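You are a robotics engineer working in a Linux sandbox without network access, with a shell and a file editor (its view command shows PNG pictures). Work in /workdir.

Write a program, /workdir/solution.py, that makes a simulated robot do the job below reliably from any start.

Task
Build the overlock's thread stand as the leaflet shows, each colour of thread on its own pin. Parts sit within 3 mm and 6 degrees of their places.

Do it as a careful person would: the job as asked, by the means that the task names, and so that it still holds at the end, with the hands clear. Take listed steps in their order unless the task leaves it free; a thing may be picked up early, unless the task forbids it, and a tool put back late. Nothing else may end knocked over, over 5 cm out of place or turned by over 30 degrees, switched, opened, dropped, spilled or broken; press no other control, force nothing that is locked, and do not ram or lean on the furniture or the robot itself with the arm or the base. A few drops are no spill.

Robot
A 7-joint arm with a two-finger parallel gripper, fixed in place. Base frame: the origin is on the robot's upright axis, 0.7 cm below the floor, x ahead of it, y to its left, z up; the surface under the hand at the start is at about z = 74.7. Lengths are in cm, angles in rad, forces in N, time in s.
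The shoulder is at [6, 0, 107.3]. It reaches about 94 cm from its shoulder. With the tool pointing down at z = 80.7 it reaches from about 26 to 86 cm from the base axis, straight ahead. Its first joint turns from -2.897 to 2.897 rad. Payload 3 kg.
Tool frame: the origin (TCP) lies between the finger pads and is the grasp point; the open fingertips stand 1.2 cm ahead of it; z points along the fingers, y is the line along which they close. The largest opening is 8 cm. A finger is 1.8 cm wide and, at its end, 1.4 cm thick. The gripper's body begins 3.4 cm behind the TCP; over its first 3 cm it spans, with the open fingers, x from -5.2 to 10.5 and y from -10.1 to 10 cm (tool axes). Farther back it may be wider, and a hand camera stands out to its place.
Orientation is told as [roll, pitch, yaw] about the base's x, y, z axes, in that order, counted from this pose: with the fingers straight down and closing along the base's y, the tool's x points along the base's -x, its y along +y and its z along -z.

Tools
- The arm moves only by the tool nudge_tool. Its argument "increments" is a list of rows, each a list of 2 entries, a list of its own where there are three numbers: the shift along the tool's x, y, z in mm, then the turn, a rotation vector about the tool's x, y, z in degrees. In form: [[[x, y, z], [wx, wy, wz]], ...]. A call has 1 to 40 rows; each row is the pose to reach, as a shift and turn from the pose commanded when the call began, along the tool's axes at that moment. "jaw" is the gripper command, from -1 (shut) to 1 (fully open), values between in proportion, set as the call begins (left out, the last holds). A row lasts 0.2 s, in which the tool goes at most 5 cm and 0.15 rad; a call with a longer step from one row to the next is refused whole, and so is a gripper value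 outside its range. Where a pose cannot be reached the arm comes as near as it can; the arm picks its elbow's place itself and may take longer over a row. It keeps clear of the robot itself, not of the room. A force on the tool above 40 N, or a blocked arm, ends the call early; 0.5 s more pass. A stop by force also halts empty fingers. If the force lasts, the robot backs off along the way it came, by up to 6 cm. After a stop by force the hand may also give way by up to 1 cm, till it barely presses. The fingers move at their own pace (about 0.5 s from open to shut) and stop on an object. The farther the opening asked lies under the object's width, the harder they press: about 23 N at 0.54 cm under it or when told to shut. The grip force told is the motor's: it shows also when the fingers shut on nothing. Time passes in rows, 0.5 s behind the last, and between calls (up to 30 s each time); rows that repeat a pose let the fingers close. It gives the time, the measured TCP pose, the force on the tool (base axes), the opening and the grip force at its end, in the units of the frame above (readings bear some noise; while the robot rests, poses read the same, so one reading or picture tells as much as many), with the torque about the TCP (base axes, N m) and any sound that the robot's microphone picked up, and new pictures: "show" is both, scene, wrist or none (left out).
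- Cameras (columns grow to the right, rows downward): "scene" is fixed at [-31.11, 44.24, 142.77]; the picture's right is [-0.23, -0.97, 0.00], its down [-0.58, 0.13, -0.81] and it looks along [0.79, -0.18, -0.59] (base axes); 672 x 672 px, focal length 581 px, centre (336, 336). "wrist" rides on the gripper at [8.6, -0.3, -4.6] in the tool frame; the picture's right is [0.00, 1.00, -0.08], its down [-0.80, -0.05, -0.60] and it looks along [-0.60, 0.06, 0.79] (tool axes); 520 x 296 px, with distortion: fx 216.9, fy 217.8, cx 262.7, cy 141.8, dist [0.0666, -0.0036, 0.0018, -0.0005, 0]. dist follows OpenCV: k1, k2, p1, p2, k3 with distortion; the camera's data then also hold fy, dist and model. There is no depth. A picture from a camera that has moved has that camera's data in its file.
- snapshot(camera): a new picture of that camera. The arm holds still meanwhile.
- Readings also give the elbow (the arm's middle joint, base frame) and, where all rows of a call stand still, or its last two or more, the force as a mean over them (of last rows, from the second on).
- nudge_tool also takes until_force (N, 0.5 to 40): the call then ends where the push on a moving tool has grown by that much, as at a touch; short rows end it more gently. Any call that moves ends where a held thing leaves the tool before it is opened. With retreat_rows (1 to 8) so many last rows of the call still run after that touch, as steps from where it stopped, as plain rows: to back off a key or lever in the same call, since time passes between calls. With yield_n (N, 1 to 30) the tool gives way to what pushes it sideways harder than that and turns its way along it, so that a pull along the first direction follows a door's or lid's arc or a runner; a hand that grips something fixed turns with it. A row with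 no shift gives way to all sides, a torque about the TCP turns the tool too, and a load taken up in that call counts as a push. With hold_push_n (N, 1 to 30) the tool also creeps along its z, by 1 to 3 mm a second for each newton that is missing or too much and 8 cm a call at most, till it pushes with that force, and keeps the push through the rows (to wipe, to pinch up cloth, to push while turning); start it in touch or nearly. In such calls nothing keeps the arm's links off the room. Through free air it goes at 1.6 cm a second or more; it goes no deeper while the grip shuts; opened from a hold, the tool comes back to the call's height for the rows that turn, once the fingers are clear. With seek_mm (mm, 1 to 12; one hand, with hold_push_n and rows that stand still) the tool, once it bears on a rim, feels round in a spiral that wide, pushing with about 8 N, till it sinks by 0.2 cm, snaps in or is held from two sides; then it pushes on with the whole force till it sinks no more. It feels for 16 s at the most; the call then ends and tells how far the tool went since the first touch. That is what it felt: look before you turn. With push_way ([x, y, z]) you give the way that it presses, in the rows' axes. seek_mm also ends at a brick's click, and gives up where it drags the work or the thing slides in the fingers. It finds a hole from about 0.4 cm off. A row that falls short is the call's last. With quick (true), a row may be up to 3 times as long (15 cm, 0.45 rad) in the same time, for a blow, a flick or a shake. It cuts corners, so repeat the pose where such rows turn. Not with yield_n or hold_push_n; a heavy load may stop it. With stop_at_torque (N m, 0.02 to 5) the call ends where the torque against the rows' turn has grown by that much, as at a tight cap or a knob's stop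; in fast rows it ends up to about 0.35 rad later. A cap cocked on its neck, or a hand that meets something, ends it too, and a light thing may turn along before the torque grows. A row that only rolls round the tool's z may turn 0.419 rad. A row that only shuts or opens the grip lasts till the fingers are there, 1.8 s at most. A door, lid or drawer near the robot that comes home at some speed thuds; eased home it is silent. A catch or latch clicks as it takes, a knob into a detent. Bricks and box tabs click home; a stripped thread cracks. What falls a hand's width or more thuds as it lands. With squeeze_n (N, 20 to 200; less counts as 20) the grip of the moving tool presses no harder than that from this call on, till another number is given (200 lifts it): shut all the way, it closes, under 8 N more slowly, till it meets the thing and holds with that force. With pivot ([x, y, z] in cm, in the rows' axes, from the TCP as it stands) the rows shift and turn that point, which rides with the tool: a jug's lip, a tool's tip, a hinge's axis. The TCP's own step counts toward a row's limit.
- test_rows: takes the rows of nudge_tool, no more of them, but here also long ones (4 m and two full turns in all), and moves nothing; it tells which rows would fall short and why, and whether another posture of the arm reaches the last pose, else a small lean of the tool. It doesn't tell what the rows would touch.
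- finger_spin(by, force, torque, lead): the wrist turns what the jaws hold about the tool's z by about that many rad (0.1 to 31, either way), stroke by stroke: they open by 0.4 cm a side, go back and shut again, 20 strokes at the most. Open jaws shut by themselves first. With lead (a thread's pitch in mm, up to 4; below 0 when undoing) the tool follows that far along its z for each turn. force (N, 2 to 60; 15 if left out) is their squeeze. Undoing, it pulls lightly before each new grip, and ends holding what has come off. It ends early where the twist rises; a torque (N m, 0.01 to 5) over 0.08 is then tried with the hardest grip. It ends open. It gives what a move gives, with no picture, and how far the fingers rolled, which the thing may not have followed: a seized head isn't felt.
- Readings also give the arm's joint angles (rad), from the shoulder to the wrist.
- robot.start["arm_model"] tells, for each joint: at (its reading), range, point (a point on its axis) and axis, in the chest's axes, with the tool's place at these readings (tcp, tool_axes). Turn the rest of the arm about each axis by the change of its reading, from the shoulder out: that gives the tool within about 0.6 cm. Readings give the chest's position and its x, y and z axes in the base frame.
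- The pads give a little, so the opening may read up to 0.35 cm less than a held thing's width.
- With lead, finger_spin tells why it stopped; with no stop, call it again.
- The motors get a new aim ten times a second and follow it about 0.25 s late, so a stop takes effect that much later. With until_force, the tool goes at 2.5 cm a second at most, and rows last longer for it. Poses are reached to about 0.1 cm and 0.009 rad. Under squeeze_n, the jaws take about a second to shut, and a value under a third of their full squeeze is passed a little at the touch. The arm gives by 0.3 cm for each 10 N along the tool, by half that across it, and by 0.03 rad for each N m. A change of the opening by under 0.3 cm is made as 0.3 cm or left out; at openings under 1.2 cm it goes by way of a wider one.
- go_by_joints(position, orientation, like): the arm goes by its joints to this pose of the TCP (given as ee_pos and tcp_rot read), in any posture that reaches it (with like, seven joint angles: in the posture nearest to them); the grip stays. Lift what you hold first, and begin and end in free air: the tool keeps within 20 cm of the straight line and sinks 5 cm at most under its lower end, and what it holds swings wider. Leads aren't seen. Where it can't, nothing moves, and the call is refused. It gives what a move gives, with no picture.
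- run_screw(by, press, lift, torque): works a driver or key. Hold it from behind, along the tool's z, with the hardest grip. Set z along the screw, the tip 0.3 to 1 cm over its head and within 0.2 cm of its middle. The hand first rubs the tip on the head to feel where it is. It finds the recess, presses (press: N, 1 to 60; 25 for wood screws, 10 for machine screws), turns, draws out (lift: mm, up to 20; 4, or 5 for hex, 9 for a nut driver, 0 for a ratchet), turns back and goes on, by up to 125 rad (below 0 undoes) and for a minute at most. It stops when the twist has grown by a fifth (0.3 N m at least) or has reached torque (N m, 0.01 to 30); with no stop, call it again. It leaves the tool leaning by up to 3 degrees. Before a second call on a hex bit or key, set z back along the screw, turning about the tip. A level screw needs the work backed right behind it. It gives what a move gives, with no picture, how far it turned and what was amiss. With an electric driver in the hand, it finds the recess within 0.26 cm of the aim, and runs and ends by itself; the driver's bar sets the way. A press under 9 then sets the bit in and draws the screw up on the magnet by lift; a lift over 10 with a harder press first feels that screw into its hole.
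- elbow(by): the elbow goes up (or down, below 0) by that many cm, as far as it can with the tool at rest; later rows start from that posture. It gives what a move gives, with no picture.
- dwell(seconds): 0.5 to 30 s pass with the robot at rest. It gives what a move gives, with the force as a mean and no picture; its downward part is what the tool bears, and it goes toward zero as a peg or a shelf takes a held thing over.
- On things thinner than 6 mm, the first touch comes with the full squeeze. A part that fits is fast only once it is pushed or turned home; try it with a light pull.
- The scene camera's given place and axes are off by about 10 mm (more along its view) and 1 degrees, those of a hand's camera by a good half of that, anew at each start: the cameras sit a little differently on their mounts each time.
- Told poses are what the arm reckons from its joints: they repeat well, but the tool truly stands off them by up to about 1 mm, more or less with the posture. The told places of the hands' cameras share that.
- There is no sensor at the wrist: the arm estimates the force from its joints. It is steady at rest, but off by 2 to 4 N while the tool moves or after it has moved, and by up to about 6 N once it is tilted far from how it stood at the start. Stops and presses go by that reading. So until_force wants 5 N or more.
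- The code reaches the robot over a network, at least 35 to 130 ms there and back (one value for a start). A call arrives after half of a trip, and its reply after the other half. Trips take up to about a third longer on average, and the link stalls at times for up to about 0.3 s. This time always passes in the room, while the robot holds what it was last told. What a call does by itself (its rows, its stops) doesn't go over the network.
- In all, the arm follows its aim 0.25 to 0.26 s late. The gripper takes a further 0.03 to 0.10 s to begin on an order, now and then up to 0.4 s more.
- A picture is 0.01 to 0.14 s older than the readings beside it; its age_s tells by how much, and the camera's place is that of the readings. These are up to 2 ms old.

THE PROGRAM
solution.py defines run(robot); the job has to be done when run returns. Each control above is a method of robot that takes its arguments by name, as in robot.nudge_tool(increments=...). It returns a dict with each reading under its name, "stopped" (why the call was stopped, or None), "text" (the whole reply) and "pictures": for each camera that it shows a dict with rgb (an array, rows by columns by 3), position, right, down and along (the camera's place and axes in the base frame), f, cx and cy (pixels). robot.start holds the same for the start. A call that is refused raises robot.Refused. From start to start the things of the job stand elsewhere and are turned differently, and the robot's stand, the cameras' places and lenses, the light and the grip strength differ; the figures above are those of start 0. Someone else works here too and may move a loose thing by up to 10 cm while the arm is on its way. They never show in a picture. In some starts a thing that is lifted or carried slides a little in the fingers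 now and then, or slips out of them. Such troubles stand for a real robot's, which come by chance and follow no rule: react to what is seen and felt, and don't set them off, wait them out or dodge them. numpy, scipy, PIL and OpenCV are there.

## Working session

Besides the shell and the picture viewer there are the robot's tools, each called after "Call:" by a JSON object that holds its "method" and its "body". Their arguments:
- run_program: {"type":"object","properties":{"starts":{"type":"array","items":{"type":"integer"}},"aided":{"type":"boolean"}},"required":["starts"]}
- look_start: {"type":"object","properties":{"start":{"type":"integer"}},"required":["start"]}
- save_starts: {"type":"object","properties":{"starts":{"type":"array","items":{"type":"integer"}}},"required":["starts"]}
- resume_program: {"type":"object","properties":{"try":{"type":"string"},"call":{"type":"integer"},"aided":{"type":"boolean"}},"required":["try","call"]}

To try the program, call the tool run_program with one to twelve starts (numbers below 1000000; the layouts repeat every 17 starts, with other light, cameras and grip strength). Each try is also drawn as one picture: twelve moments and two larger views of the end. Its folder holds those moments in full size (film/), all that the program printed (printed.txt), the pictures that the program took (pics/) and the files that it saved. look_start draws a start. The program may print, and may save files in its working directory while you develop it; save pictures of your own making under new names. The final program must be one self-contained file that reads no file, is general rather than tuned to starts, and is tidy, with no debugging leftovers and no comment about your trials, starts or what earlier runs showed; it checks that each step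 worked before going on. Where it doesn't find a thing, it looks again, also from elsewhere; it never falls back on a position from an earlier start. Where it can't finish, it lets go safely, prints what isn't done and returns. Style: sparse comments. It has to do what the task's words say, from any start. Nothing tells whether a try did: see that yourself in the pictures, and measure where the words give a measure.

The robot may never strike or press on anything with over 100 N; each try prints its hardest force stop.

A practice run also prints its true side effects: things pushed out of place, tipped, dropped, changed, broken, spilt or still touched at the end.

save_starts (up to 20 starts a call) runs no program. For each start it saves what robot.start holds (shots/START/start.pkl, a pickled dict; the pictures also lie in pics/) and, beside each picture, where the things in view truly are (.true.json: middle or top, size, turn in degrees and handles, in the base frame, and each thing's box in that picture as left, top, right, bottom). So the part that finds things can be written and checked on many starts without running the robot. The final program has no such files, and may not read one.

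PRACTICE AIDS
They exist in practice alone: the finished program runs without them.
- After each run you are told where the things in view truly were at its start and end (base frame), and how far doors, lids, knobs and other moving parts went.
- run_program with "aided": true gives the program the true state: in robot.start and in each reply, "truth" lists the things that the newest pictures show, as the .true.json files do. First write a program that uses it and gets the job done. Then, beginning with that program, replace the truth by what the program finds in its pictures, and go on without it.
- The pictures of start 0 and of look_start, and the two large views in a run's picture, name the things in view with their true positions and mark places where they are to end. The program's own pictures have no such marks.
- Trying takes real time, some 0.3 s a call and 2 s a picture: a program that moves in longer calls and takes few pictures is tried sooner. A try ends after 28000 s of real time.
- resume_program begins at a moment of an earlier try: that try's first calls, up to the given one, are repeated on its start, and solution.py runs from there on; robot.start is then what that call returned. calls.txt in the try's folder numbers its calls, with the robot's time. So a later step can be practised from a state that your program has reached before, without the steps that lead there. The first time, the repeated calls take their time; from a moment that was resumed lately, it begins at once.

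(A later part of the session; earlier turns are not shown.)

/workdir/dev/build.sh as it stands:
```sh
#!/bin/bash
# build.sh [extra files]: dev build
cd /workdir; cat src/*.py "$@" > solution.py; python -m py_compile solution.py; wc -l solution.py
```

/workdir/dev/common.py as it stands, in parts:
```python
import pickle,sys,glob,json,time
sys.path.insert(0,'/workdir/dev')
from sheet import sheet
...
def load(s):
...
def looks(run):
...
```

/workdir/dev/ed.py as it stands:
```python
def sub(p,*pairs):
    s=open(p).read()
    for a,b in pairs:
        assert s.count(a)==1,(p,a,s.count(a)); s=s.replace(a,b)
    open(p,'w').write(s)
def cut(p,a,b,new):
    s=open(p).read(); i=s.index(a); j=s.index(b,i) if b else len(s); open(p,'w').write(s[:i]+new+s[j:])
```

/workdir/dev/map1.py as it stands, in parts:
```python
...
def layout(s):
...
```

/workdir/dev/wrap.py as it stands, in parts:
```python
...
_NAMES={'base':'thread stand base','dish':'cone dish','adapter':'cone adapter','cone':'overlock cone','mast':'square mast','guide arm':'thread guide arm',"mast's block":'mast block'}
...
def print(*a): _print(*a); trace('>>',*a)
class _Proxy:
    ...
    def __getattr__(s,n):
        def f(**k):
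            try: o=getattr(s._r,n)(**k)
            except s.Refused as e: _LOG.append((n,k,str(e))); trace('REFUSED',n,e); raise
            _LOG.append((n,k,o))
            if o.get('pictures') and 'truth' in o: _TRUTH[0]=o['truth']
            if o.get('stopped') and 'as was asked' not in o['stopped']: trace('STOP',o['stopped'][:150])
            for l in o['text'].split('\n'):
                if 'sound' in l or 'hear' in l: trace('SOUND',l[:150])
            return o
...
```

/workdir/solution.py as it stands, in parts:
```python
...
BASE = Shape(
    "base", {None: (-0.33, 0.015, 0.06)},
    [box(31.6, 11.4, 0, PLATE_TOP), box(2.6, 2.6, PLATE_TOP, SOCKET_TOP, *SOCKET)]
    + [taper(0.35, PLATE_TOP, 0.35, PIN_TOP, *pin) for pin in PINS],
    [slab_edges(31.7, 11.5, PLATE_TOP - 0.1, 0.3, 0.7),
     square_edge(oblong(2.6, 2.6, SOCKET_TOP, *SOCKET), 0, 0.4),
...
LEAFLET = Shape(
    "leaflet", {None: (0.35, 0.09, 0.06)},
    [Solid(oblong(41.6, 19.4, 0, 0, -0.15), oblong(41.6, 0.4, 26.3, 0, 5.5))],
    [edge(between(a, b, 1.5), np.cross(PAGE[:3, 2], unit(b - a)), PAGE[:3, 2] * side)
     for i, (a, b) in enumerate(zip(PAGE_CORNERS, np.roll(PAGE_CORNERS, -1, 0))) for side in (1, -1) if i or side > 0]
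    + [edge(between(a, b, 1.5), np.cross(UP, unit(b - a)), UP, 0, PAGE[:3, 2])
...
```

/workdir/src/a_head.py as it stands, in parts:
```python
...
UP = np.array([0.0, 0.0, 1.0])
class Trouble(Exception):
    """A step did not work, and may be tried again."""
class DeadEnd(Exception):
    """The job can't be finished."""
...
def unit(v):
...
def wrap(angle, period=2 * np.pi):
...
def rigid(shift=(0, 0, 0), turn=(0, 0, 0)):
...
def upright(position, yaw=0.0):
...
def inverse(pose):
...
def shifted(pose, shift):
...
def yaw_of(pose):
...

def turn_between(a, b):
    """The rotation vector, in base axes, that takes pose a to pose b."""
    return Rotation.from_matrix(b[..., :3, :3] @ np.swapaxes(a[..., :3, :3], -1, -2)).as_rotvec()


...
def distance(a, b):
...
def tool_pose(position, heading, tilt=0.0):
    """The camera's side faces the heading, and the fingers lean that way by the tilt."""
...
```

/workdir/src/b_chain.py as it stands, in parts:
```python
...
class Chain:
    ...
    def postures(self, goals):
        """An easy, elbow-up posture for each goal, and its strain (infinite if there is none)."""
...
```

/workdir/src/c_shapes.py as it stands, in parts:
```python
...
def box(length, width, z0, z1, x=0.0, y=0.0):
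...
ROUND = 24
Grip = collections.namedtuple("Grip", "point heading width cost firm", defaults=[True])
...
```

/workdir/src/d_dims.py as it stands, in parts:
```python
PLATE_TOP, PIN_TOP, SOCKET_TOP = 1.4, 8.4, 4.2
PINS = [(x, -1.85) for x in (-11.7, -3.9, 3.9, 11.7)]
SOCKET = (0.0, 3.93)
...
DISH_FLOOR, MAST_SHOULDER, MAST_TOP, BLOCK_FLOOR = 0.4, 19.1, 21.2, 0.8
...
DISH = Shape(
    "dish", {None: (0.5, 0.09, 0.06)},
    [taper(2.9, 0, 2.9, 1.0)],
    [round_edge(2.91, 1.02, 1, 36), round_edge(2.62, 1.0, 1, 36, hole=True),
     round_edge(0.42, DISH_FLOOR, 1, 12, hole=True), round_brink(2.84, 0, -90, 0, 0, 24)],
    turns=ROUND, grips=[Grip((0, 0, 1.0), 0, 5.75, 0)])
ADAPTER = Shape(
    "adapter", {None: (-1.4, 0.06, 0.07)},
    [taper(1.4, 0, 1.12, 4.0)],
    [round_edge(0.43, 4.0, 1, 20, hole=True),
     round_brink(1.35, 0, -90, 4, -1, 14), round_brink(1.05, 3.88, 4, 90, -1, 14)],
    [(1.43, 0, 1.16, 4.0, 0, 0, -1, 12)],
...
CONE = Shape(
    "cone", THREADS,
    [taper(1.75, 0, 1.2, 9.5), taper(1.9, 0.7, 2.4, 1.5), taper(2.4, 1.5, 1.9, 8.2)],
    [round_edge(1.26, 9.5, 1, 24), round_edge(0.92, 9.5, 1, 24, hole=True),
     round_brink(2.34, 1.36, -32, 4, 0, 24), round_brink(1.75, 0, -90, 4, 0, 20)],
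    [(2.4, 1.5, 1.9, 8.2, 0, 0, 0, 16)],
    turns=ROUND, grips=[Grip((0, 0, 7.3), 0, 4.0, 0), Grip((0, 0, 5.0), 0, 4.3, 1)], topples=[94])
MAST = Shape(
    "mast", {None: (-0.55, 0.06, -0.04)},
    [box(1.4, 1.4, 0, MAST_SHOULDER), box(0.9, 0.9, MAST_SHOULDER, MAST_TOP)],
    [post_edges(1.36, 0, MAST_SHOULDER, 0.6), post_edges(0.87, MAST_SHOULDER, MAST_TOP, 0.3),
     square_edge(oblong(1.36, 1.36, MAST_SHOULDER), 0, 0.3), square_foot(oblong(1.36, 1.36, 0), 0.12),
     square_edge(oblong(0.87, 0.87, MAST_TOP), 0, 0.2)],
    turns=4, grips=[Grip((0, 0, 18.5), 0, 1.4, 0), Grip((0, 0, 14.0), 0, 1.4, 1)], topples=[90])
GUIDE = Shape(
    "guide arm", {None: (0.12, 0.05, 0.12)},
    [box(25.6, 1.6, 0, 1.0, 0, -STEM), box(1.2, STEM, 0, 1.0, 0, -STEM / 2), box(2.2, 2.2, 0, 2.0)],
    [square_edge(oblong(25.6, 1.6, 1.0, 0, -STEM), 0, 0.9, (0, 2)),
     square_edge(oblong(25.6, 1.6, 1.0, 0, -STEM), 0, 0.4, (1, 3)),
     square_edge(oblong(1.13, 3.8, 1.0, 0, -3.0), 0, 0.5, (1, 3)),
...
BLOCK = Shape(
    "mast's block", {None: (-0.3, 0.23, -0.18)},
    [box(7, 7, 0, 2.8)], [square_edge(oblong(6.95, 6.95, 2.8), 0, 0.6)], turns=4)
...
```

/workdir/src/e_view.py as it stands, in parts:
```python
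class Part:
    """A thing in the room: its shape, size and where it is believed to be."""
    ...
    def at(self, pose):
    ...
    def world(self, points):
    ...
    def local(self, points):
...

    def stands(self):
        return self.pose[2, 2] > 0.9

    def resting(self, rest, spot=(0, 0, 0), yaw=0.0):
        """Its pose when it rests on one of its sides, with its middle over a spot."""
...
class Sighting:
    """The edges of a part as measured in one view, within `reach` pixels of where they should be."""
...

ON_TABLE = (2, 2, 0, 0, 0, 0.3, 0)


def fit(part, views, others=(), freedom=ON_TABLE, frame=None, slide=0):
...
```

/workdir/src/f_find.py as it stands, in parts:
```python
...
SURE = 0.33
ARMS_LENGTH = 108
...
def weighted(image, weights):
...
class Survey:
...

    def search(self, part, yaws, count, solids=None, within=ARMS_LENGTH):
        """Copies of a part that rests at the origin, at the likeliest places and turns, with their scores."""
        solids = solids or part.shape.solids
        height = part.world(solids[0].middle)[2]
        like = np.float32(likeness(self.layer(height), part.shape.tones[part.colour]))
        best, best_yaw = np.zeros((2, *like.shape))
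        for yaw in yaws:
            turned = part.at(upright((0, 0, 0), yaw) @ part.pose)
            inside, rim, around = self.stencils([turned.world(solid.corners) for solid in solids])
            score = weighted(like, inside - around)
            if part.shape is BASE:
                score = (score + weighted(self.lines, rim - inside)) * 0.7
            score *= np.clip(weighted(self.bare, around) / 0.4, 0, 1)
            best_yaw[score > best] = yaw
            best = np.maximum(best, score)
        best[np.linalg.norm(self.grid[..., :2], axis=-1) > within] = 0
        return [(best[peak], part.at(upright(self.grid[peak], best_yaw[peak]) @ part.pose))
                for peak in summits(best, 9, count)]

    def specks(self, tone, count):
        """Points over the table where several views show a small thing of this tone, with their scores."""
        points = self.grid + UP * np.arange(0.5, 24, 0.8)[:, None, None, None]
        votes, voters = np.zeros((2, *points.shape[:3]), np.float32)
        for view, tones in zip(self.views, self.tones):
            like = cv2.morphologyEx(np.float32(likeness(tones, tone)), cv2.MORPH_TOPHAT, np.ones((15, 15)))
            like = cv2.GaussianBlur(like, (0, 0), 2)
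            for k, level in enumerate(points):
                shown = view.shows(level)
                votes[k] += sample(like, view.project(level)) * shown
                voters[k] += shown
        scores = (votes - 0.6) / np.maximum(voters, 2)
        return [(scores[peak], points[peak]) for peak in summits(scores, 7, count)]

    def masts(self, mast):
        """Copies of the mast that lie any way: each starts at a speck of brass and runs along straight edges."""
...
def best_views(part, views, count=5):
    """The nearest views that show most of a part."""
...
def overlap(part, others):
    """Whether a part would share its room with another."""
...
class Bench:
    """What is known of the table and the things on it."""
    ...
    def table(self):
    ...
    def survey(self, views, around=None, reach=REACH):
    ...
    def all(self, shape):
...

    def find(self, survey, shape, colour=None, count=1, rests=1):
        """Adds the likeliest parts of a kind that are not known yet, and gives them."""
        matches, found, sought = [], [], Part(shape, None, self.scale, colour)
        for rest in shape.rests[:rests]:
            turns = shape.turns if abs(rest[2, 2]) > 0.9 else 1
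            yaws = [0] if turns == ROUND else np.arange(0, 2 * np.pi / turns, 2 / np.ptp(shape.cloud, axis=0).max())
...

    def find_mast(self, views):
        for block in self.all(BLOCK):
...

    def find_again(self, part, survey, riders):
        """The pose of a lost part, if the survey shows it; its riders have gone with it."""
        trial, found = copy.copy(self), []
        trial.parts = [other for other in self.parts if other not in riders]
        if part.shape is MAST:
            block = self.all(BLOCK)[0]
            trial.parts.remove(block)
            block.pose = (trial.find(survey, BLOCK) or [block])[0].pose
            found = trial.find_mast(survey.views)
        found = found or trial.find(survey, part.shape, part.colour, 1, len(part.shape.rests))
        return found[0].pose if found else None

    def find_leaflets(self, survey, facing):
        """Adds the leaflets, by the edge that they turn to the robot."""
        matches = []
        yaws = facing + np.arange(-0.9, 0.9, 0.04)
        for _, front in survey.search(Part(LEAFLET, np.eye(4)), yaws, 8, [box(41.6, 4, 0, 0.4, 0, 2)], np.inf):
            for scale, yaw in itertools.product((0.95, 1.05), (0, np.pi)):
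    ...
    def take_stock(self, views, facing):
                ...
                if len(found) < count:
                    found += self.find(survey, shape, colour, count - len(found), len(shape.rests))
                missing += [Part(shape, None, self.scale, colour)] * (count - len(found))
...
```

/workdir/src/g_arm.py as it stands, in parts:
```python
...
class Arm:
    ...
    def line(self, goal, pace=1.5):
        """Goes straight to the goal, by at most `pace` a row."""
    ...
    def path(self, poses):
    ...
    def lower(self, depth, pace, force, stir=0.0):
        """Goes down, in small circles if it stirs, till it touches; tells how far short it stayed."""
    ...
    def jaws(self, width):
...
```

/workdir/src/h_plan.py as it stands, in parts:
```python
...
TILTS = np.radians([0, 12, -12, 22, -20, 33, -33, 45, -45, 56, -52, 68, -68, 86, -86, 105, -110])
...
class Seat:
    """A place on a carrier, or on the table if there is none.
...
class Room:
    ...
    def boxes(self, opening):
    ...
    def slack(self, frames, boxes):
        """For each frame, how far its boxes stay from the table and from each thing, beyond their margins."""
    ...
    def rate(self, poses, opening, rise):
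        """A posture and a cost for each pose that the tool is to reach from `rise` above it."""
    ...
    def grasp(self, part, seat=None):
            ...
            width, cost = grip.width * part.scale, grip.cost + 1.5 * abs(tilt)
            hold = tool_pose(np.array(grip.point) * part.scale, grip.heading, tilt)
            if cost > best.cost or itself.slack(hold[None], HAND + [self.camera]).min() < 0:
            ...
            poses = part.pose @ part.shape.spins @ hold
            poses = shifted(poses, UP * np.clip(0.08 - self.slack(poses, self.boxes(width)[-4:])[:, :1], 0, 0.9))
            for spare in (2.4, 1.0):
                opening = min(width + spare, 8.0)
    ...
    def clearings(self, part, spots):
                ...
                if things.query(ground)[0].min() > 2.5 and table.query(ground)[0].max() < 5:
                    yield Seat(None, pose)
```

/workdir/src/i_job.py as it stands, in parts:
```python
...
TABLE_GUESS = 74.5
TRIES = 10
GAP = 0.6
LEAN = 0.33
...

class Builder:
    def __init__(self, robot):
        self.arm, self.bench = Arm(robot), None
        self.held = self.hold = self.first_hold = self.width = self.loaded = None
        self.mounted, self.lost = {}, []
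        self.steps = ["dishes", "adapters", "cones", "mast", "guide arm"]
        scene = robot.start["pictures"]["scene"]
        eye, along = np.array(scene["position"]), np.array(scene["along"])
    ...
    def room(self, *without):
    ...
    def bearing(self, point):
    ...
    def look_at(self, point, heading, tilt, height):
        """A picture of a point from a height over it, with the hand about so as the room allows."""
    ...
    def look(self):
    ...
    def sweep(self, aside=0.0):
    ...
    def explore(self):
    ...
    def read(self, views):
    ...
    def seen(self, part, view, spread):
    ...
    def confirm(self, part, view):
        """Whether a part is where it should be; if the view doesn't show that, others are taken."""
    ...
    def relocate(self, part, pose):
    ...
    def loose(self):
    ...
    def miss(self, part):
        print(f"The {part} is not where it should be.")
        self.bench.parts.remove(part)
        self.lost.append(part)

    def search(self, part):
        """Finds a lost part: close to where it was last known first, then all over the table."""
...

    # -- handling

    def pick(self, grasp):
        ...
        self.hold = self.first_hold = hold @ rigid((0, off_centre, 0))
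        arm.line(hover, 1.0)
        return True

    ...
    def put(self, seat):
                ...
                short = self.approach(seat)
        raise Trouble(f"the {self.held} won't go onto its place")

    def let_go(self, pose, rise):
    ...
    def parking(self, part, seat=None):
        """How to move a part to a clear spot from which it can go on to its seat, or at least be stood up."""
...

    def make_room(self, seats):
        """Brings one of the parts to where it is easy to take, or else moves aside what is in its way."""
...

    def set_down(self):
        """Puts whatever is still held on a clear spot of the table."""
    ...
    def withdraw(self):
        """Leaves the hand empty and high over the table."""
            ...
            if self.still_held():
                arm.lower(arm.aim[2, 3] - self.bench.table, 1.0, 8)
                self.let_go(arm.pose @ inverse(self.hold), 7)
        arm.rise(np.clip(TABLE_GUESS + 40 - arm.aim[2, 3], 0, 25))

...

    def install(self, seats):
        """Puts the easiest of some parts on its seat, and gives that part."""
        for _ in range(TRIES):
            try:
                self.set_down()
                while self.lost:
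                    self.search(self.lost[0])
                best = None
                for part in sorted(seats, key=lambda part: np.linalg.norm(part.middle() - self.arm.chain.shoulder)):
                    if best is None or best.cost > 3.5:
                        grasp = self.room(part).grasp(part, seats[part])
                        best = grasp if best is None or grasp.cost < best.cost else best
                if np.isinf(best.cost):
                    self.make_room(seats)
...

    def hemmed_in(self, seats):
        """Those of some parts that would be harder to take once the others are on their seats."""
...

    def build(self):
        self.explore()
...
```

View /workdir/pics/s.png

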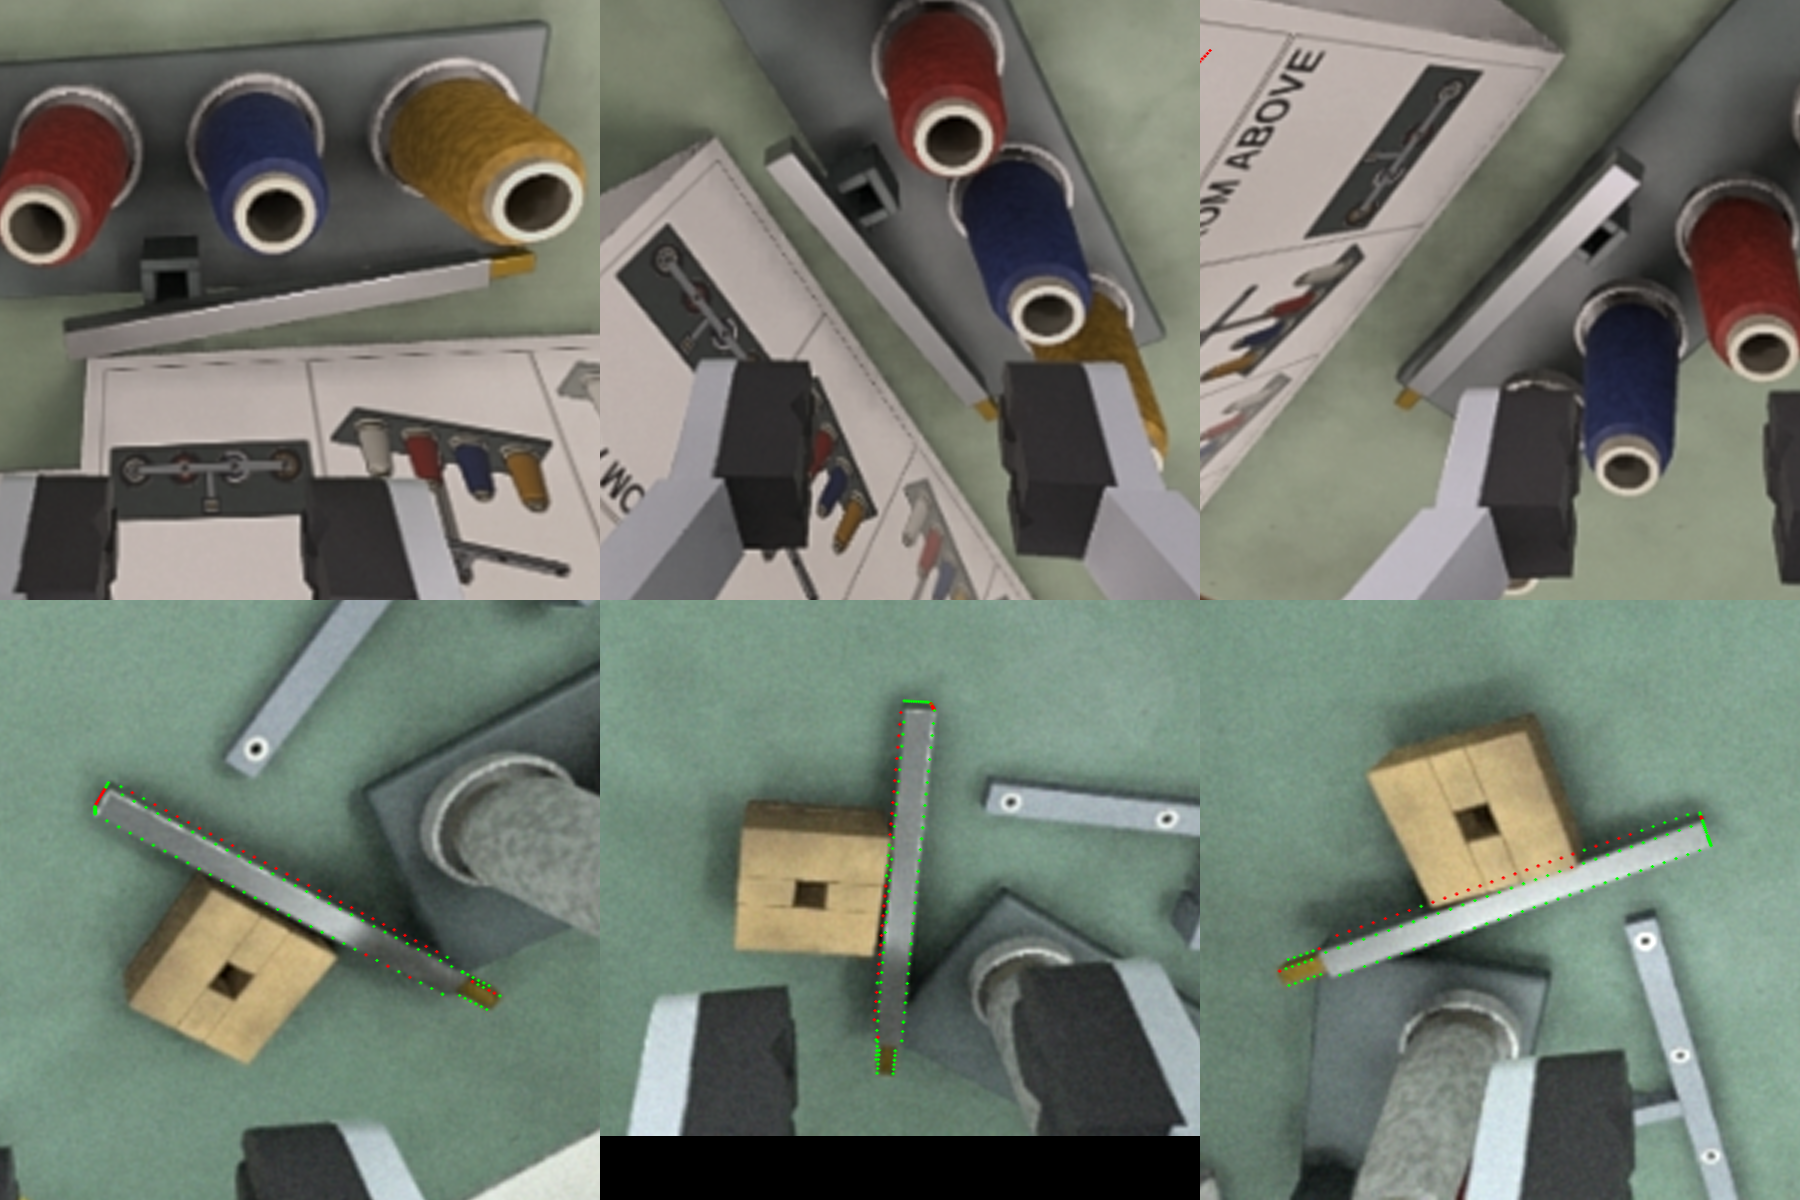

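```bash
cd /workdir && cat > /tmp/e1.py <<'E'
import sys; sys.path.insert(0,'/workdir/dev')
from ed import *
sub('src/e_view.py',
('''ON_TABLE = (2, 2, 0, 0, 0, 0.3, 0)
''','''ON_TABLE = (2, 2, 0, 0, 0, 0.3, 0)
ANY_WAY = (2, 2, 2, 0.3, 0.3, 0.3, 0)
'''))
sub('src/f_find.py',
('''            score *= np.clip(weighted(self.bare, around) / 0.4, 0, 1)
''','''            score *= np.clip(weighted(self.bare, around) / 0.4, 0.7 * anywhere, 1)
'''),
('''solids=None, within=ARMS_LENGTH):''','''anywhere=False, solids=None, within=ARMS_LENGTH):'''),
('''yaws, 8, [box(''','''yaws, 8, False, [box('''),
('''found += self.find(survey, shape, colour, count - len(found), len(shape.rests))''','''found += self.find(survey, shape, colour, count - len(found), fallen=True)'''),
('''    def specks(self''','''    def places(self, part, rest, rise, count, anywhere):
        """Scored copies of a part that rests on one of its sides, at a height over the table."""
        turns = part.shape.turns if abs(rest[2, 2]) > 0.9 else 1
        yaws = [0] if turns == ROUND else np.arange(0, 2 * np.pi / turns, 2 / np.ptp(part.shape.cloud, axis=0).max())
        for score, found in self.search(part.at(part.resting(rest, UP * rise)), yaws, count, anywhere):
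            about = upright(found.middle())
            for yaw in (0, np.pi) if turns == 1 else (0,):
                yield score, found.at(about @ upright((0, 0, 0), yaw) @ inverse(about) @ found.pose)

    def specks(self'''))
cut('src/f_find.py','    def find(self, survey','    def find_mast','''    def matches(self, survey, sought, count, fallen):
        """Fitted copies of a part on the table, each with its credit and its score in the search."""
        for rest in sought.shape.rests if fallen else sought.shape.rests[:1]:
            for score, part in survey.places(sought, rest, 0, count + 4, fallen):
                yield self.credit(part, best_views(part, survey.views), slide=6), score, part

    def loose_matches(self, survey, sought, count):
        """The same for a part that may lie on other things or lean against them."""
        guesses = survey.masts(sought) if sought.shape is MAST else itertools.chain(
            *(survey.places(sought, rest, rise, count + 4, True) for rest in sought.shape.rests for rise in (1.2, 3.5)))
        for score, part in guesses:
            views = best_views(part, survey.views)
            for slide in (6, 3):
                credit = self.credit(part, views, freedom=ANY_WAY, frame=part.centred(), slide=slide)
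            shown = sum(Sighting(part, view, self.parts).share for view in views)
            if shown > 1.2 and -0.4 < part.world(part.shape.cloud)[:, 2].min() - self.table < 12:
                yield 0.85 * credit, score, part

    def find(self, survey, shape, colour=None, count=1, fallen=False):
        """Adds the likeliest parts of a kind that are not known yet, and gives them."""
        found, sought = [], Part(shape, None, self.scale, colour)
        matches = [] if shape is MAST else list(self.matches(survey, sought, count, fallen))
        if fallen and shape.grips:
            matches += self.loose_matches(survey, sought, count)
        for credit, score, part in sorted(matches, key=lambda match: -match[0] * min(match[1], 0.4 if fallen else 1)):
            if len(found) < count and credit > SURE and credit * score > 0.1 and not overlap(part, self.parts):
                trace("found", part, part.pose[:3, 3], round(credit, 2), round(score, 2), "lying" * bool(part.pose[2, 2] < .9), check=part if fallen else None)  # DEV
                self.parts.append(part)
                found.append(part)
        return found

''')
cut('src/f_find.py','    def find_again','    def find_leaflets','''    def find_again(self, part, survey, riders):
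        """The pose of a lost part, if the survey shows it; its riders have gone with it."""
        trial, found = copy.copy(self), []
        trial.parts = [other for other in self.parts if other not in riders]
        if part.shape is MAST:
            block = self.all(BLOCK)[0]
            trial.parts.remove(block)
            if trial.credit(block.at(block.pose), best_views(block, survey.views)) < SURE:
                block.pose = (trial.find(survey, BLOCK) or [block])[0].pose
            trial.parts = list(self.parts)
            found = trial.find_mast(survey.views)
        found = found or trial.find(survey, part.shape, part.colour, fallen=True)
        return found[0].pose if found else None

''')
sub('src/e_view.py',
('''    def stands(self):''','''    def centred(self):
        return shifted(self.pose, self.middle() - self.pose[:3, 3])

    def stands(self):'''))
sub('src/d_dims.py',
('''grips=[Grip((0, 0, 18.5), 0, 1.4, 0), Grip((0, 0, 14.0), 0, 1.4, 1)], topples=[90])''',
 '''grips=[Grip((0, 0, z), 0, 1.4, 0.15 * (18.5 - z)) for z in (18.5, 16, 14, 12, 10, 8, 5.5, 3)], topples=[90])'''),
('''grips=[Grip((0, 0, 7.3), 0, 4.0, 0), Grip((0, 0, 5.0), 0, 4.3, 1)], topples=[94])''',
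 '''topples=[94],
    grips=[Grip((0, 0, 7.3), 0, 4.0, 0), Grip((0, 0, 5.0), 0, 4.3, 1), Grip((0, 0, 2.8), 0, 4.6, 3, False)])'''))
sub('src/h_plan.py',
('''            hold = tool_pose(np.array(grip.point)''','''            if not part.stands():
                cost += 0.1 * ((part.world(grip.point) - part.middle())[:2] ** 2).sum()
            hold = tool_pose(np.array(grip.point)'''),
('''            poses = shifted(poses, UP * np.clip(0.08 - self.slack(poses, self.boxes(width)[-4:])[:, :1], 0, 0.9))
''','''            lack = 0.08 - self.slack(poses, self.boxes(width)[-4:])
            poses = shifted(poses, UP * np.clip(lack, 0, [0.9] + [0.45] * len(self.clouds)).max(1, keepdims=True))
'''))
cut('src/i_job.py','    def search(self, part):','    # -- handling','''    def look_round(self, point, turns, height):
        return [view for turn in turns for view in self.look_at(point, self.bearing(point) + turn, 0.25, height)]

    def search(self, part):
        """Finds a lost part: close to where it was last known first, then all over the table."""
        bench, views, around = self.bench, [], part.middle()
        around[2] = bench.table
        riders = self.mounted if part is self.base else ()
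        for turns, aside in (((np.pi, -2.0, -0.8), 0), ((0.5, 2.2), 0), ((), 0), ((), 0.25)):
            views += self.look_round(around, turns, 32) if turns else self.sweep(aside)
            pose = bench.find_again(part, bench.survey(views, around, 30) if turns else bench.survey(views), riders)
            if pose is not None and pose[2, 2] < 0.9999:
                middle = part.at(pose).middle()
                close = self.look_round(middle, (-0.5, -1.8, np.pi, 1.8), 22)
                pose = bench.find_again(part, bench.survey(close or views, middle, 15), riders)
                views += close
            if pose is not None:
                bench.parts.append(part)
                self.lost.remove(part)
                return self.relocate(part, pose)
        raise DeadEnd(f"the {part} is nowhere to be seen")

''')
cut('src/i_job.py','    def make_room','    def set_down','''    def uncovered(self):
        """The parts that have nothing mounted over them."""
        covered = [part for part, later in itertools.combinations(self.mounted, 2)
                   if np.linalg.norm((part.pose - later.pose)[:2, 3]) < 2]
        return [part for part in self.bench.parts if part.shape.grips and part not in covered]

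    def park(self, part, seat=None):
        grasp = self.parking(part, seat)
        return grasp and self.move(grasp)

    def make_room(self, seats):
        """Brings one of the parts to where it is easy to take, or else moves aside what is in its way."""
        for grasp in filter(None, itertools.starmap(self.parking, seats.items())):
            return self.move(grasp)
        for count, part in itertools.product((1, 2, 3), seats):
            near = sorted(set(self.uncovered()) - {part}, key=lambda other: distance(other.centred(), part.centred()))
            near = sorted(near[:5], key=lambda other: (other in self.mounted, other.shape.height))
            for blockers in itertools.combinations(near, count):
                if np.isinf(self.room(part, *blockers).grasp(part).cost):
                    continue
                if blockers[-1] not in self.mounted:
                    for grasp in filter(None, map(self.parking, blockers)):
                        return self.move(grasp)
                elif self.parking(blockers[0]):
                    # What comes off the stand is put back next, so the part has to be got out now.
                    return all(map(self.park, blockers)) and self.park(part, seats[part])
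        raise DeadEnd(f"the {part} can't be reached")

''')
cut('src/i_job.py','    def install(self','    def hemmed_in','''    def install(self, seats):
        """Puts the easiest of some parts on its seat, or prepares for that."""
        best = None
        for part in sorted(seats, key=lambda part: np.linalg.norm(part.middle() - self.arm.chain.shoulder)):
            if best is None or best.cost > 3.5:
                grasp = self.room(part).grasp(part, seats[part])
                best = grasp if best is None or grasp.cost < best.cost else best
        if np.isinf(best.cost):
            self.make_room(seats)
        elif self.move(best):
            self.mounted[best.part] = best.seat

''')
cut('src/i_job.py','    def build(self):',None,'''    def free_seats(self, shape):
        return [seat for seat in self.seats[shape] if seat not in self.mounted.values()]

    def undone(self):
        return [shape for shape in STEPS if not self.seats or self.free_seats(shape)]

    def next_seats(self):
        """The parts of which one is to go on next, each with its seat."""
        shape = self.undone()[0]
        parts = [part for part in self.loose() if part.shape is shape]
        if shape is not CONE:
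            return dict.fromkeys(parts, self.free_seats(shape)[0])
        seats = {cone: self.seats[CONE][self.threads.index(cone.colour)] for cone in parts}
        return self.hemmed_in(seats) or seats

    def build(self):
        self.explore()
        print("The leaflet shows:", ", ".join(self.threads))
        self.seats = seats_on(self.base)
        for _ in range(MOST_MOVES):
            try:
                self.set_down()
                while self.lost:
                    self.search(self.lost[0])
                if not self.undone():
                    return self.inspect()
                self.install(self.next_seats())
            except Trouble as trouble:
                print(f"Trying again, as {trouble}.")
        raise DeadEnd("it took too many tries")

    def inspect(self):
        """A last look at the parts that can still be seen."""
        point = self.base.middle()
        views = self.look_at(point, self.bearing(point) + np.pi, 0.3, 36) or [self.look()]
        for part in list(self.mounted):
            if part.shape in (CONE, GUIDE) and not self.confirm(part, views[0]):
                del self.mounted[part]
        if self.undone():
            raise DeadEnd("not everything has stayed in its place")


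def run(robot):
    builder = Builder(robot)
    try:
        builder.build()
        print("The thread stand is built.")
    except (Trouble, DeadEnd) as trouble:
        print(f"Stopped, as {trouble}. Not done: {', '.join(map(STEPS.get, builder.undone()))}.")
    try:
        builder.withdraw()
    except Trouble as trouble:
        print(f"The hand may not be clear, as {trouble}.")
''')
sub('src/i_job.py',
('TRIES = 10\n','MOST_MOVES = 45\n'),
('''

class Builder:''','''STEPS = {DISH: "dishes", ADAPTER: "adapters", CONE: "cones", MAST: "mast", GUIDE: "guide arm"}


def seats_on(base):
    def pins(height, slide):
        return [Seat(base, upright((*pin, height)), PIN_TOP - height, slide) for pin in PINS]

    return {DISH: pins(PLATE_TOP, 4), ADAPTER: pins(PLATE_TOP + DISH_FLOOR, 4), CONE: pins(PLATE_TOP + DISH_FLOOR, 2),
            MAST: [Seat(base, upright((*SOCKET, PLATE_TOP)), SOCKET_TOP - PLATE_TOP, square=0.7)],
            GUIDE: [Seat(base, upright((*SOCKET, PLATE_TOP + MAST_SHOULDER)), MAST_TOP - MAST_SHOULDER, square=-0.45)]}


class Builder:'''),
('''        self.mounted, self.lost = {}, []
        self.steps = ["dishes", "adapters", "cones", "mast", "guide arm"]
''','''        self.seats, self.mounted, self.lost = {}, {}, []
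'''),
('''        self.bench.parts.remove(part)
        self.lost''','''        self.bench.parts.remove(part)
        self.mounted.pop(part, None)
        self.lost'''),
('''        arm.line(hover, 1.0)
''','''        self.mounted.pop(part, None)
        arm.line(hover, 1.0)
'''),
('''        raise Trouble(f"the {self.held} won't go onto its place")
''','''        if seat.carrier:
            raise Trouble(f"the {self.held} won't go onto its place")
        self.lay_down()

    def lay_down(self):
        """Lowers the held part till it bears on something, and lets go."""
        self.arm.lower(self.arm.aim[2, 3] - self.bench.table, 0.6, 8)
        self.let_go(self.arm.pose @ inverse(self.hold), 7)
'''),
('''                arm.lower(arm.aim[2, 3] - self.bench.table, 1.0, 8)
                self.let_go(arm.pose @ inverse(self.hold), 7)
''','''                self.lay_down()
'''))
E
python /tmp/e1.py; dev/build.sh dev/wrap.py; cat dev/plan2.py; cat > /tmp/t3.py <<'E'
import sys; sys.path.insert(0,'/workdir/dev')
from common import *
def bench_of(k,without=()):
    b=Bench.__new__(Bench); b.hue=k.s['hue']; b.centre=k.s['centre'].copy(); b.scale=k.base.scale; b.spots=k.s['spots']; b.parts=[p for p in k.parts if p not in without]; return b
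def trace(*a,**k): print(*a)
for r,cs in (('016_start20',(395,397,399,401,406)),('016_start22',(391,393,395,397,400))):
    K=[k for k in looks(r) if k.i in cs]; k=K[0]
    t=[t for t in k.o['truth'] if t['name']=='square mast'][0]; print(t)
    mast=[p for p in k.parts if p.shape is MAST][0]; b=bench_of(k,[mast])
    for n in (3,5):
        t0=time.time()
        pose=b.find_again(mast,b.survey([x.view for x in K[:n]],mast.middle(),30),())
        if pose is not None: m=mast.at(pose); print(m.middle()-t['centre'],np.degrees(np.arccos(m.pose[2,2])).round(1),np.degrees(np.arcsin(m.pose[2,1])).round(1),time.time()-t0)
    st,L=pickle.load(open(f'/workdir/runs/{r}/log.pkl','rb'))
    class R: start=st
    B=Builder(R); B.bench=b; B.base=k.base; b.parts.append(m); B.seats=seats_on(k.base); B.mounted={p:None for s in STEPS for p in k.mounted if p.shape is s}
    def move(g):
        print('  move',g.part,'cost',round(g.cost,1),g.grip.point,'tool z',g.stop.pose[:3,2],'->',g.seat.pose[:3,3],'up',g.seat.pose[2,2].round(1),bool(g.seat.carrier)); g.part.pose=g.seat.pose; B.mounted.pop(g.part,None); return True
    B.move=move
    for i in range(4):
        t0=time.time(); B.install({m:B.seats[MAST][0]}); print(time.time()-t0)
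        if m in B.mounted: break
E
python /tmp/t3.py
```

```text
1832 solution.py
from map1 import *
class R:
    def __init__(s,st): s.start=st
class Fake(Builder):
    def __init__(s,n,tweak=None):
        st,parts=layout(n); Builder.__init__(s,R(st)); b=s.bench=Bench.__new__(Bench); b.parts=parts; s.base=b.all(BASE)[0]
        if not b.all(BLOCK): m=b.all(MAST)[0]; parts.append(Part(BLOCK,shifted(m.pose,-UP*.8*m.scale),m.scale))
        b.centre=s.centre.copy(); b.centre[2]=s.base.pose[2,3]; b.scale=s.base.scale
        g=np.mgrid[-20:100:2,-80:80:2,0:1].reshape(3,-1).T+UP*b.table
        b.spots=g[abs(wrap(np.arctan2(g[:,1],g[:,0]-6)-s.bearing(s.centre)))<.9]; s.out=[]
        s.threads=list(np.random.permutation(list(THREADS)))
        for p,c in zip(b.all(CONE),THREADS): p.colour=c
    def explore(s): pass
    def inspect(s): pass
    def look_at(s,*a): return []
    def move(s,g):
        p=g.part; h=inverse(p.pose)@g.stop.pose
        s.out.append(('' if g.seat.carrier else 'PARK' if g.seat.pose[2,2]>.9 else 'LAY')+f"{p.shape.name[0]}{g.cost:.0f}"+(f"/{np.degrees(np.arctan2(h[2,0],-h[2,2])):.0f}" if abs(h[2,0])>.05 else '')+(f"g{p.shape.grips.index(g.grip)}" if g.grip.cost else ''))
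        p.pose=g.seat.pose; return True
if __name__=='__main__':
  import builtins,common; common.print=lambda *a:None
  for n in map(int,sys.argv[1:]):
    t0=time.time(); f=Fake(n)
    try: f.build()
    except Trouble as e: f.out.append(str(e))
    print(n,' '.join(f.out),round(time.time()-t0),flush=True)
{'name': 'square mast', 'centre': [54.8, 43.2, 77.1], 'size': [1.4, 1.4, 20.8], 'yaw': 40.0, 'tilt': 102, 'foot_top_z': [74.3, 80.0]}
[-0.071 -0.021 -0.019] 102.0 0.7 1.7931828498840332
[-0.063 -0.01  -0.04 ] 102.1 1.1 4.544435501098633Traceback (most recent call last):
  File "/tmp/t3.py", line 21, in <module>
    t0=time.time(); B.install({m:B.seats[MAST][0]}); print(time.time()-t0)
                    ~~~~~~~~~^^^^^^^^^^^^^^^^^^^^^^
  File "/workdir/src/i_job.py", line 455, in install
    self.make_room(seats)
    ~~~~~~~~~~~~~~^^^^^^^
  File "/workdir/src/i_job.py", line 424, in make_room
    raise DeadEnd(f"the {part} can't be reached")
common.DeadEnd: the mast can't be reached
```

```bash
cd /workdir && python - <<'E'
s=open('/tmp/t3.py').read()
s=s.replace("        t0=time.time(); B.install({m:B.seats[MAST][0]}); print(time.time()-t0)\n","""        t0=time.time()
        try: B.install({m:B.seats[MAST][0]}); print(time.time()-t0)
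        except DeadEnd as e: print(e,time.time()-t0); break
""")
open('/tmp/t3.py','w').write(s)
E
python /tmp/t3.py; python - <<'E'
import sys; sys.path.insert(0,'/workdir/dev')
from map1 import *
for n in range(17):
    st,parts=layout(n); b=[p for p in parts if p.shape is BASE][0]
    print(n,[(b.local(p.world([[0,-9.8,0]]))[0][:2].round(0),np.degrees(wrap(yaw_of(p.pose)-yaw_of(b.pose))).round(0)) for p in parts if p.shape is LEAFLET],'mast',[b.local(p.middle())[:2].round(0) for p in parts if p.shape is MAST])
E
```

```text
{'name': 'square mast', 'centre': [54.8, 43.2, 77.1], 'size': [1.4, 1.4, 20.8], 'yaw': 40.0, 'tilt': 102, 'foot_top_z': [74.3, 80.0]}
[-0.071 -0.021 -0.019] 102.0 0.7 1.7903950214385986
[-0.063 -0.01  -0.04 ] 102.1 1.1 4.703339099884033
the mast can't be reached 7.093644857406616
{'name': 'square mast', 'centre': [77.0, 9.1, 75.2], 'size': [1.5, 1.5, 22.2], 'yaw': 147.0, 'tilt': 86, 'foot_top_z': [73.6, 76.8]}
[0.166 0.058 0.029] 85.9 -3.5 1.6934268474578857
[0.235 0.022 0.076] 85.7 -10.1 5.071536540985107
the mast can't be reached 6.368129014968872
0 [(array([-28.,  12.]), np.float64(-4.0))] mast [array([23., -6.])]
1 [] mast [array([26.,  5.])]
2 [] mast [array([ 24., -16.])]
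3 [] mast [array([27.,  5.])]
4 [] mast [array([21., 12.])]
5 [] mast [array([25., -1.])]
6 [] mast [array([26., -5.])]
7 [] mast [array([24.,  6.])]
8 [] mast [array([26.,  7.])]
9 [] mast [array([23., -4.])]
10 [] mast [array([24.,  6.])]
11 [] mast [array([22., -9.])]
12 [] mast [array([-48.,   4.])]
13 [] mast [array([21.,  1.])]
14 [] mast [array([-28.,  -3.])]
15 [] mast [array([ 26., -21.])]
16 [] mast [array([29., -1.])]
```

```bash
cd /workdir && python - <<'E'
import sys; sys.path.insert(0,'/workdir/dev')
from ed import *
sub('src/h_plan.py',('''                    yield Seat(None, pose)''','''                    yield Seat(None, pose, slide=0.9 * (part.at(pose).middle()[2] < self.table + 3))'''))
E
python /tmp/t3.py
```

```text
{'name': 'square mast', 'centre': [54.8, 43.2, 77.1], 'size': [1.4, 1.4, 20.8], 'yaw': 40.0, 'tilt': 102, 'foot_top_z': [74.3, 80.0]}
[-0.071 -0.021 -0.019] 102.0 0.7 1.7198245525360107
[-0.063 -0.01  -0.04 ] 102.1 1.1 4.276755094528198
the mast can't be reached 6.635061264038086
{'name': 'square mast', 'centre': [77.0, 9.1, 75.2], 'size': [1.5, 1.5, 22.2], 'yaw': 147.0, 'tilt': 86, 'foot_top_z': [73.6, 76.8]}
[0.166 0.058 0.029] 85.9 -3.5 1.727564811706543
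[0.235 0.022 0.076] 85.7 -10.1 4.906881332397461
the mast can't be reached 5.743874788284302
```

```bash
cd /workdir && cat >> /tmp/t3.py <<'E'
room=B.room(m); things=[p for p in b.parts if p is not m]
print(room.grasp(m).cost)
for grip in MAST.grips:
  for tilt in TILTS[-6:]:
    hold=tool_pose(np.array(grip.point)*m.scale,0,tilt); poses=m.pose@MAST.spins@hold; p=poses[poses[:,2,2].argmin()][None]; p=shifted(p,UP*.5)
    sl=room.slack(p,room.boxes(2.5))[0]; q,st=room.chain.postures(p)
    print(grip.point[2],round(np.degrees(tilt)),[(str(([None]+things)[i]),round(sl[i],1)) for i in np.where(sl<0)[0]],st.round(1),room.rate(p,2.5,8)[1])
E
sed -i "s/for r,cs in ((.016_start20.,(395,397,399,401,406)),(.016_start22.,(391,393,395,397,400))):/for r,cs in (('016_start20',(395,397,399,401,406)),('016_start22',(391,393,395,397,400)))[1:]:/" /tmp/t3.py; python /tmp/t3.py | sed 's/np.float64//g'
```

```text
{'name': 'square mast', 'centre': [77.0, 9.1, 75.2], 'size': [1.5, 1.5, 22.2], 'yaw': 147.0, 'tilt': 86, 'foot_top_z': [73.6, 76.8]}
[0.166 0.058 0.029] 85.9 -3.5 1.5993752479553223
[0.235 0.022 0.076] 85.7 -10.1 4.551661968231201
the mast can't be reached 5.607026100158691
inf
18.5 68 [('base', (-0.4)), ('white cone', (-0.7))] [inf] [inf]
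18.5 -68 [('base', (-0.4)), ('white cone', (-0.7))] [inf] [inf]
18.5 86 [('base', (-0.4)), ('adapter', (-0.9)), ('white cone', (-2.1))] [0.9] [inf]
18.5 -86 [('base', (-0.4)), ('adapter', (-0.9)), ('white cone', (-2.1))] [0.] [inf]
18.5 105 [('base', (-2.6)), ('adapter', (-2.2)), ('white cone', (-2.9))] [1.] [inf]
18.5 -110 [('base', (-2.9)), ("mast's block", (-1.7)), ('adapter', (-2.4)), ('white cone', (-2.9))] [0.] [inf]
16 68 [('base', (-1.1)), ('adapter', (-1.7)), ('white cone', (-2.7))] [inf] [inf]
16 -68 [('base', (-1.1)), ('adapter', (-1.7)), ('white cone', (-2.7))] [0.] [inf]
16 86 [('base', (-2.7)), ('adapter', (-2.0)), ('white cone', (-3.0))] [inf] [inf]
16 -86 [('base', (-2.7)), ('adapter', (-2.0)), ('white cone', (-3.0))] [0.] [inf]
16 105 [('base', (-2.1)), ('adapter', (-2.2)), ('white cone', (-2.9))] [0.2] [inf]
16 -110 [('base', (-1.6)), ("mast's block", (-1.8)), ('adapter', (-2.1)), ('white cone', (-2.9))] [0.] [inf]
14 68 [('base', (-2.8)), ("mast's block", (-0.0)), ('adapter', (-2.5)), ('white cone', (-3.0))] [inf] [inf]
14 -68 [('base', (-2.8)), ("mast's block", (-0.0)), ('adapter', (-2.5)), ('white cone', (-3.0))] [0.] [inf]
14 86 [('base', (-1.8)), ('adapter', (-2.1)), ('white cone', (-2.9))] [inf] [inf]
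14 -86 [('base', (-1.8)), ('adapter', (-2.1)), ('white cone', (-2.9))] [0.] [inf]
14 105 [('base', (-0.4)), ("mast's block", (-0.0)), ('adapter', (-1.1)), ('white cone', (-1.9))] [0.1] [inf]
14 -110 [('None', (-0.1)), ('base', (-0.1)), ("mast's block", (-0.8)), ('adapter', (-0.7)), ('white cone', (-1.5))] [0.] [inf]
12 68 [('base', (-2.0)), ("mast's block", (-0.7)), ('adapter', (-2.3)), ('white cone', (-2.9))] [inf] [inf]
12 -68 [('base', (-2.0)), ("mast's block", (-0.7)), ('adapter', (-2.3)), ('white cone', (-2.9))] [0.] [inf]
12 86 [("mast's block", (-0.7)), ('adapter', (-0.7)), ('white cone', (-1.7))] [1.1] [inf]
12 -86 [("mast's block", (-0.7)), ('adapter', (-0.7)), ('white cone', (-1.7))] [0.] [inf]
12 105 [("mast's block", (-0.7)), ('white cone', (-0.3))] [0.1] [inf]
12 -110 [('None', (-0.3)), ("mast's block", (-0.7))] [0.] [inf]
10 68 [('base', (-0.6)), ("mast's block", (-0.6)), ('dish', (-0.1)), ('adapter', (-0.4)), ('white cone', (-3.1))] [inf] [inf]
10 -68 [('base', (-0.4)), ("mast's block", (-0.6)), ('dish', (-0.1)), ('adapter', (-0.4)), ('white cone', (-3.1))] [0.] [inf]
10 86 [("mast's block", (-0.7)), ('white cone', (-0.7))] [0.9] [inf]
10 -86 [("mast's block", (-0.7)), ('white cone', (-0.7))] [0.] [inf]
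10 105 [("mast's block", (-0.6))] [0.1] [inf]
10 -110 [('None', (-0.4)), ("mast's block", (-0.6))] [0.] [inf]
8 68 [('None', (-0.1)), ('base', (-0.7)), ("mast's block", (-0.6)), ('white cone', (-2.4))] [inf] [inf]
8 -68 [('None', (-0.1)), ('base', (-0.7)), ("mast's block", (-0.6)), ('white cone', (-2.4))] [0.] [inf]
8 86 [("mast's block", (-0.5))] [0.8] [inf]
8 -86 [("mast's block", (-0.5))] [0.] [inf]
8 105 [('None', (-0.1)), ("mast's block", (-0.4))] [0.1] [inf]
8 -110 [('None', (-0.6)), ("mast's block", (-0.4))] [0.1] [inf]
5.5 68 [('None', (-0.3)), ('base', (-0.4)), ("mast's block", (-0.5)), ('white cone', (-0.6))] [inf] [inf]
5.5 -68 [('None', (-0.3)), ("mast's block", (-0.5)), ('white cone', (-0.6))] [0.] [inf]
5.5 86 [('None', (-0.1)), ("mast's block", (-0.5))] [0.6] [inf]
5.5 -86 [('None', (-0.1)), ("mast's block", (-0.5))] [0.] [inf]
5.5 105 [('None', (-0.3)), ("mast's block", (-0.5))] [0.] [inf]
5.5 -110 [('None', (-0.8)), ("mast's block", (-0.5))] [0.1] [inf]
3 68 [('None', (-0.5)), ("mast's block", (-0.9))] [inf] [inf]
3 -68 [('None', (-0.5)), ("mast's block", (-0.1))] [0.] [inf]
3 86 [('None', (-0.3))] [0.5] [inf]
3 -86 [('None', (-0.3))] [0.] [inf]
3 105 [('None', (-0.5))] [0.] [inf]
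3 -110 [('None', (-1.0))] [0.1] [inf]
```

```bash
cd /workdir && python - <<'E'
import sys; sys.path.insert(0,'/workdir/dev')
from ed import *
sub('src/a_head.py',('''def turn_between(a, b):''','''def levelled(pose):
    """The pose rolled about its z axis till its y axis is level."""
    x, y, z = pose[:3, 2]
    return upright(pose[:3, 3], np.arctan2(y, x)) @ rigid(turn=(0, np.arctan2(np.hypot(x, y), z), 0))


def turn_between(a, b):'''))
sub('src/f_find.py',('''            shown = sum(''','''            if part.shape.turns > 1 and not part.stands():
                part.pose = levelled(part.pose)
            shown = sum('''))
E
cat > dev/drop.py <<'E'


# ---- practice harness: lets go of parts on the way, to exercise the recovery
_CHANCE={'dish':.3,'adapter':.3,'cone':.5,'mast':1,'guide arm':1}; _MOST={'dish':2,'adapter':2,'cone':3,'mast':3,'guide arm':1}
_RNG=[None]; _DROPS=collections.Counter()
_travel=Builder.travel; _put=Builder.put
def _put2(b,seat):
    if _RNG[0] is None: _RNG[0]=np.random.default_rng(int(abs(b.centre).sum()*1e4))
    n=b.held.shape.name
    b._drop=bool(seat.carrier) and _DROPS[n]<_MOST[n] and _RNG[0].random()<_CHANCE[n]
    return _put(b,seat)
def _travel2(b,stop):
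    if not (b.held and getattr(b,'_drop',0)): return _travel(b,stop)
    b._drop=False; _DROPS[b.held.shape.name]+=1; r=_RNG[0]; arm=b.arm; share=min(r.uniform(0.1,1.05),.95)
    def swing(q):
        del arm.swing
        p0=arm.aim[:3,3].copy(); arm.swing(arm.q+share*(q-arm.q))
        way=unit(unit((arm.aim[:3,3]-p0)*[1,1,0])*.3+r.normal(size=3)*[1,1,0])
        goal=rigid(turn=np.cross(UP,way)*r.uniform(0,.05 if b.held.shape is MAST else .2))@arm.aim; goal[:3,3]=arm.aim[:3,3]
        arm.line(goal); arm.jaws(b.width+.5); trace('>> DROP',b.held,round(share,2)); arm.jaws(0)
        raise Trouble('dropped')
    arm.swing=swing
    try: _travel(b,stop)
    finally: arm.__dict__.pop('swing',None)
Builder.travel=_travel2; Builder.put=_put2
MOST_MOVES=70
def _skip(b,part):
    trace('>> SKIP',part,[t for t in _TRUTH[0] if t['name']==_NAMES[part.shape.name] and (t['tilt']>3 or part.shape in (MAST,GUIDE))])
    seat=b.seats[CONE][b.threads.index(part.colour)] if part.shape is CONE else b.free_seats(part.shape)[0]
    b.mounted={part:seat,**b.mounted}
_search=Builder.search; _make_room=Builder.make_room
def _search2(b,part):
    try: _search(b,part)
    except DeadEnd:
        if part.shape in (MAST,GUIDE,BASE): raise
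        b.lost.remove(part); b.bench.parts.append(part); seen={}
        for n,k,o in _LOG[-70:]:
            for t in o['truth'] if not isinstance(o,str) and o.get('pictures') else ():
                if t['name']==_NAMES[part.shape.name] and min(np.linalg.norm(p.middle()-t['centre']) for p in b.bench.all(part.shape) if p is not part)>1: seen=t
        part.pose=upright(np.array(seen.get('centre',[0,-90,0]))-UP*part.shape.height/2); _skip(b,part)
def _make_room2(b,seats):
    try: _make_room(b,seats)
    except DeadEnd:
        part=list(seats)[0]
        if part.shape in (MAST,GUIDE): raise
        trace('>> UNREACHABLE'); _skip(b,part)
Builder.search=_search2; Builder.make_room=_make_room2
E
python /tmp/t3.py | head -12; dev/build.sh dev/wrap.py dev/drop.py
```

```text
{'name': 'square mast', 'centre': [77.0, 9.1, 75.2], 'size': [1.5, 1.5, 22.2], 'yaw': 147.0, 'tilt': 86, 'foot_top_z': [73.6, 76.8]}
[0.166 0.058 0.029] 85.9 0.0 1.607447862625122
[0.235 0.022 0.076] 85.7 0.0 4.654129981994629
  move mast cost 12.6 (0, 0, 3) tool z [ 0.003  0.005 -1.   ] -> [33.509 45.887 74.389] up 0.0 False
2.486752510070801
  move mast cost 10.7 (0, 0, 16) tool z [-0.051  0.048 -0.998] -> [74.063 31.191 75.09 ] up 1.0 True
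0.31795454025268555
0.03502559082064386
18.5 68 [('leaflet', np.float64(-1.7))] [inf] [inf]
18.5 -68 [('leaflet', np.float64(-1.7))] [inf] [inf]
18.5 86 [('leaflet', np.float64(-2.4)), ('leaflet', np.float64(-2.8))] [inf] [inf]
18.5 -86 [('leaflet', np.float64(-2.4)), ('leaflet', np.float64(-2.8))] [inf] [inf]
1887 solution.py
```

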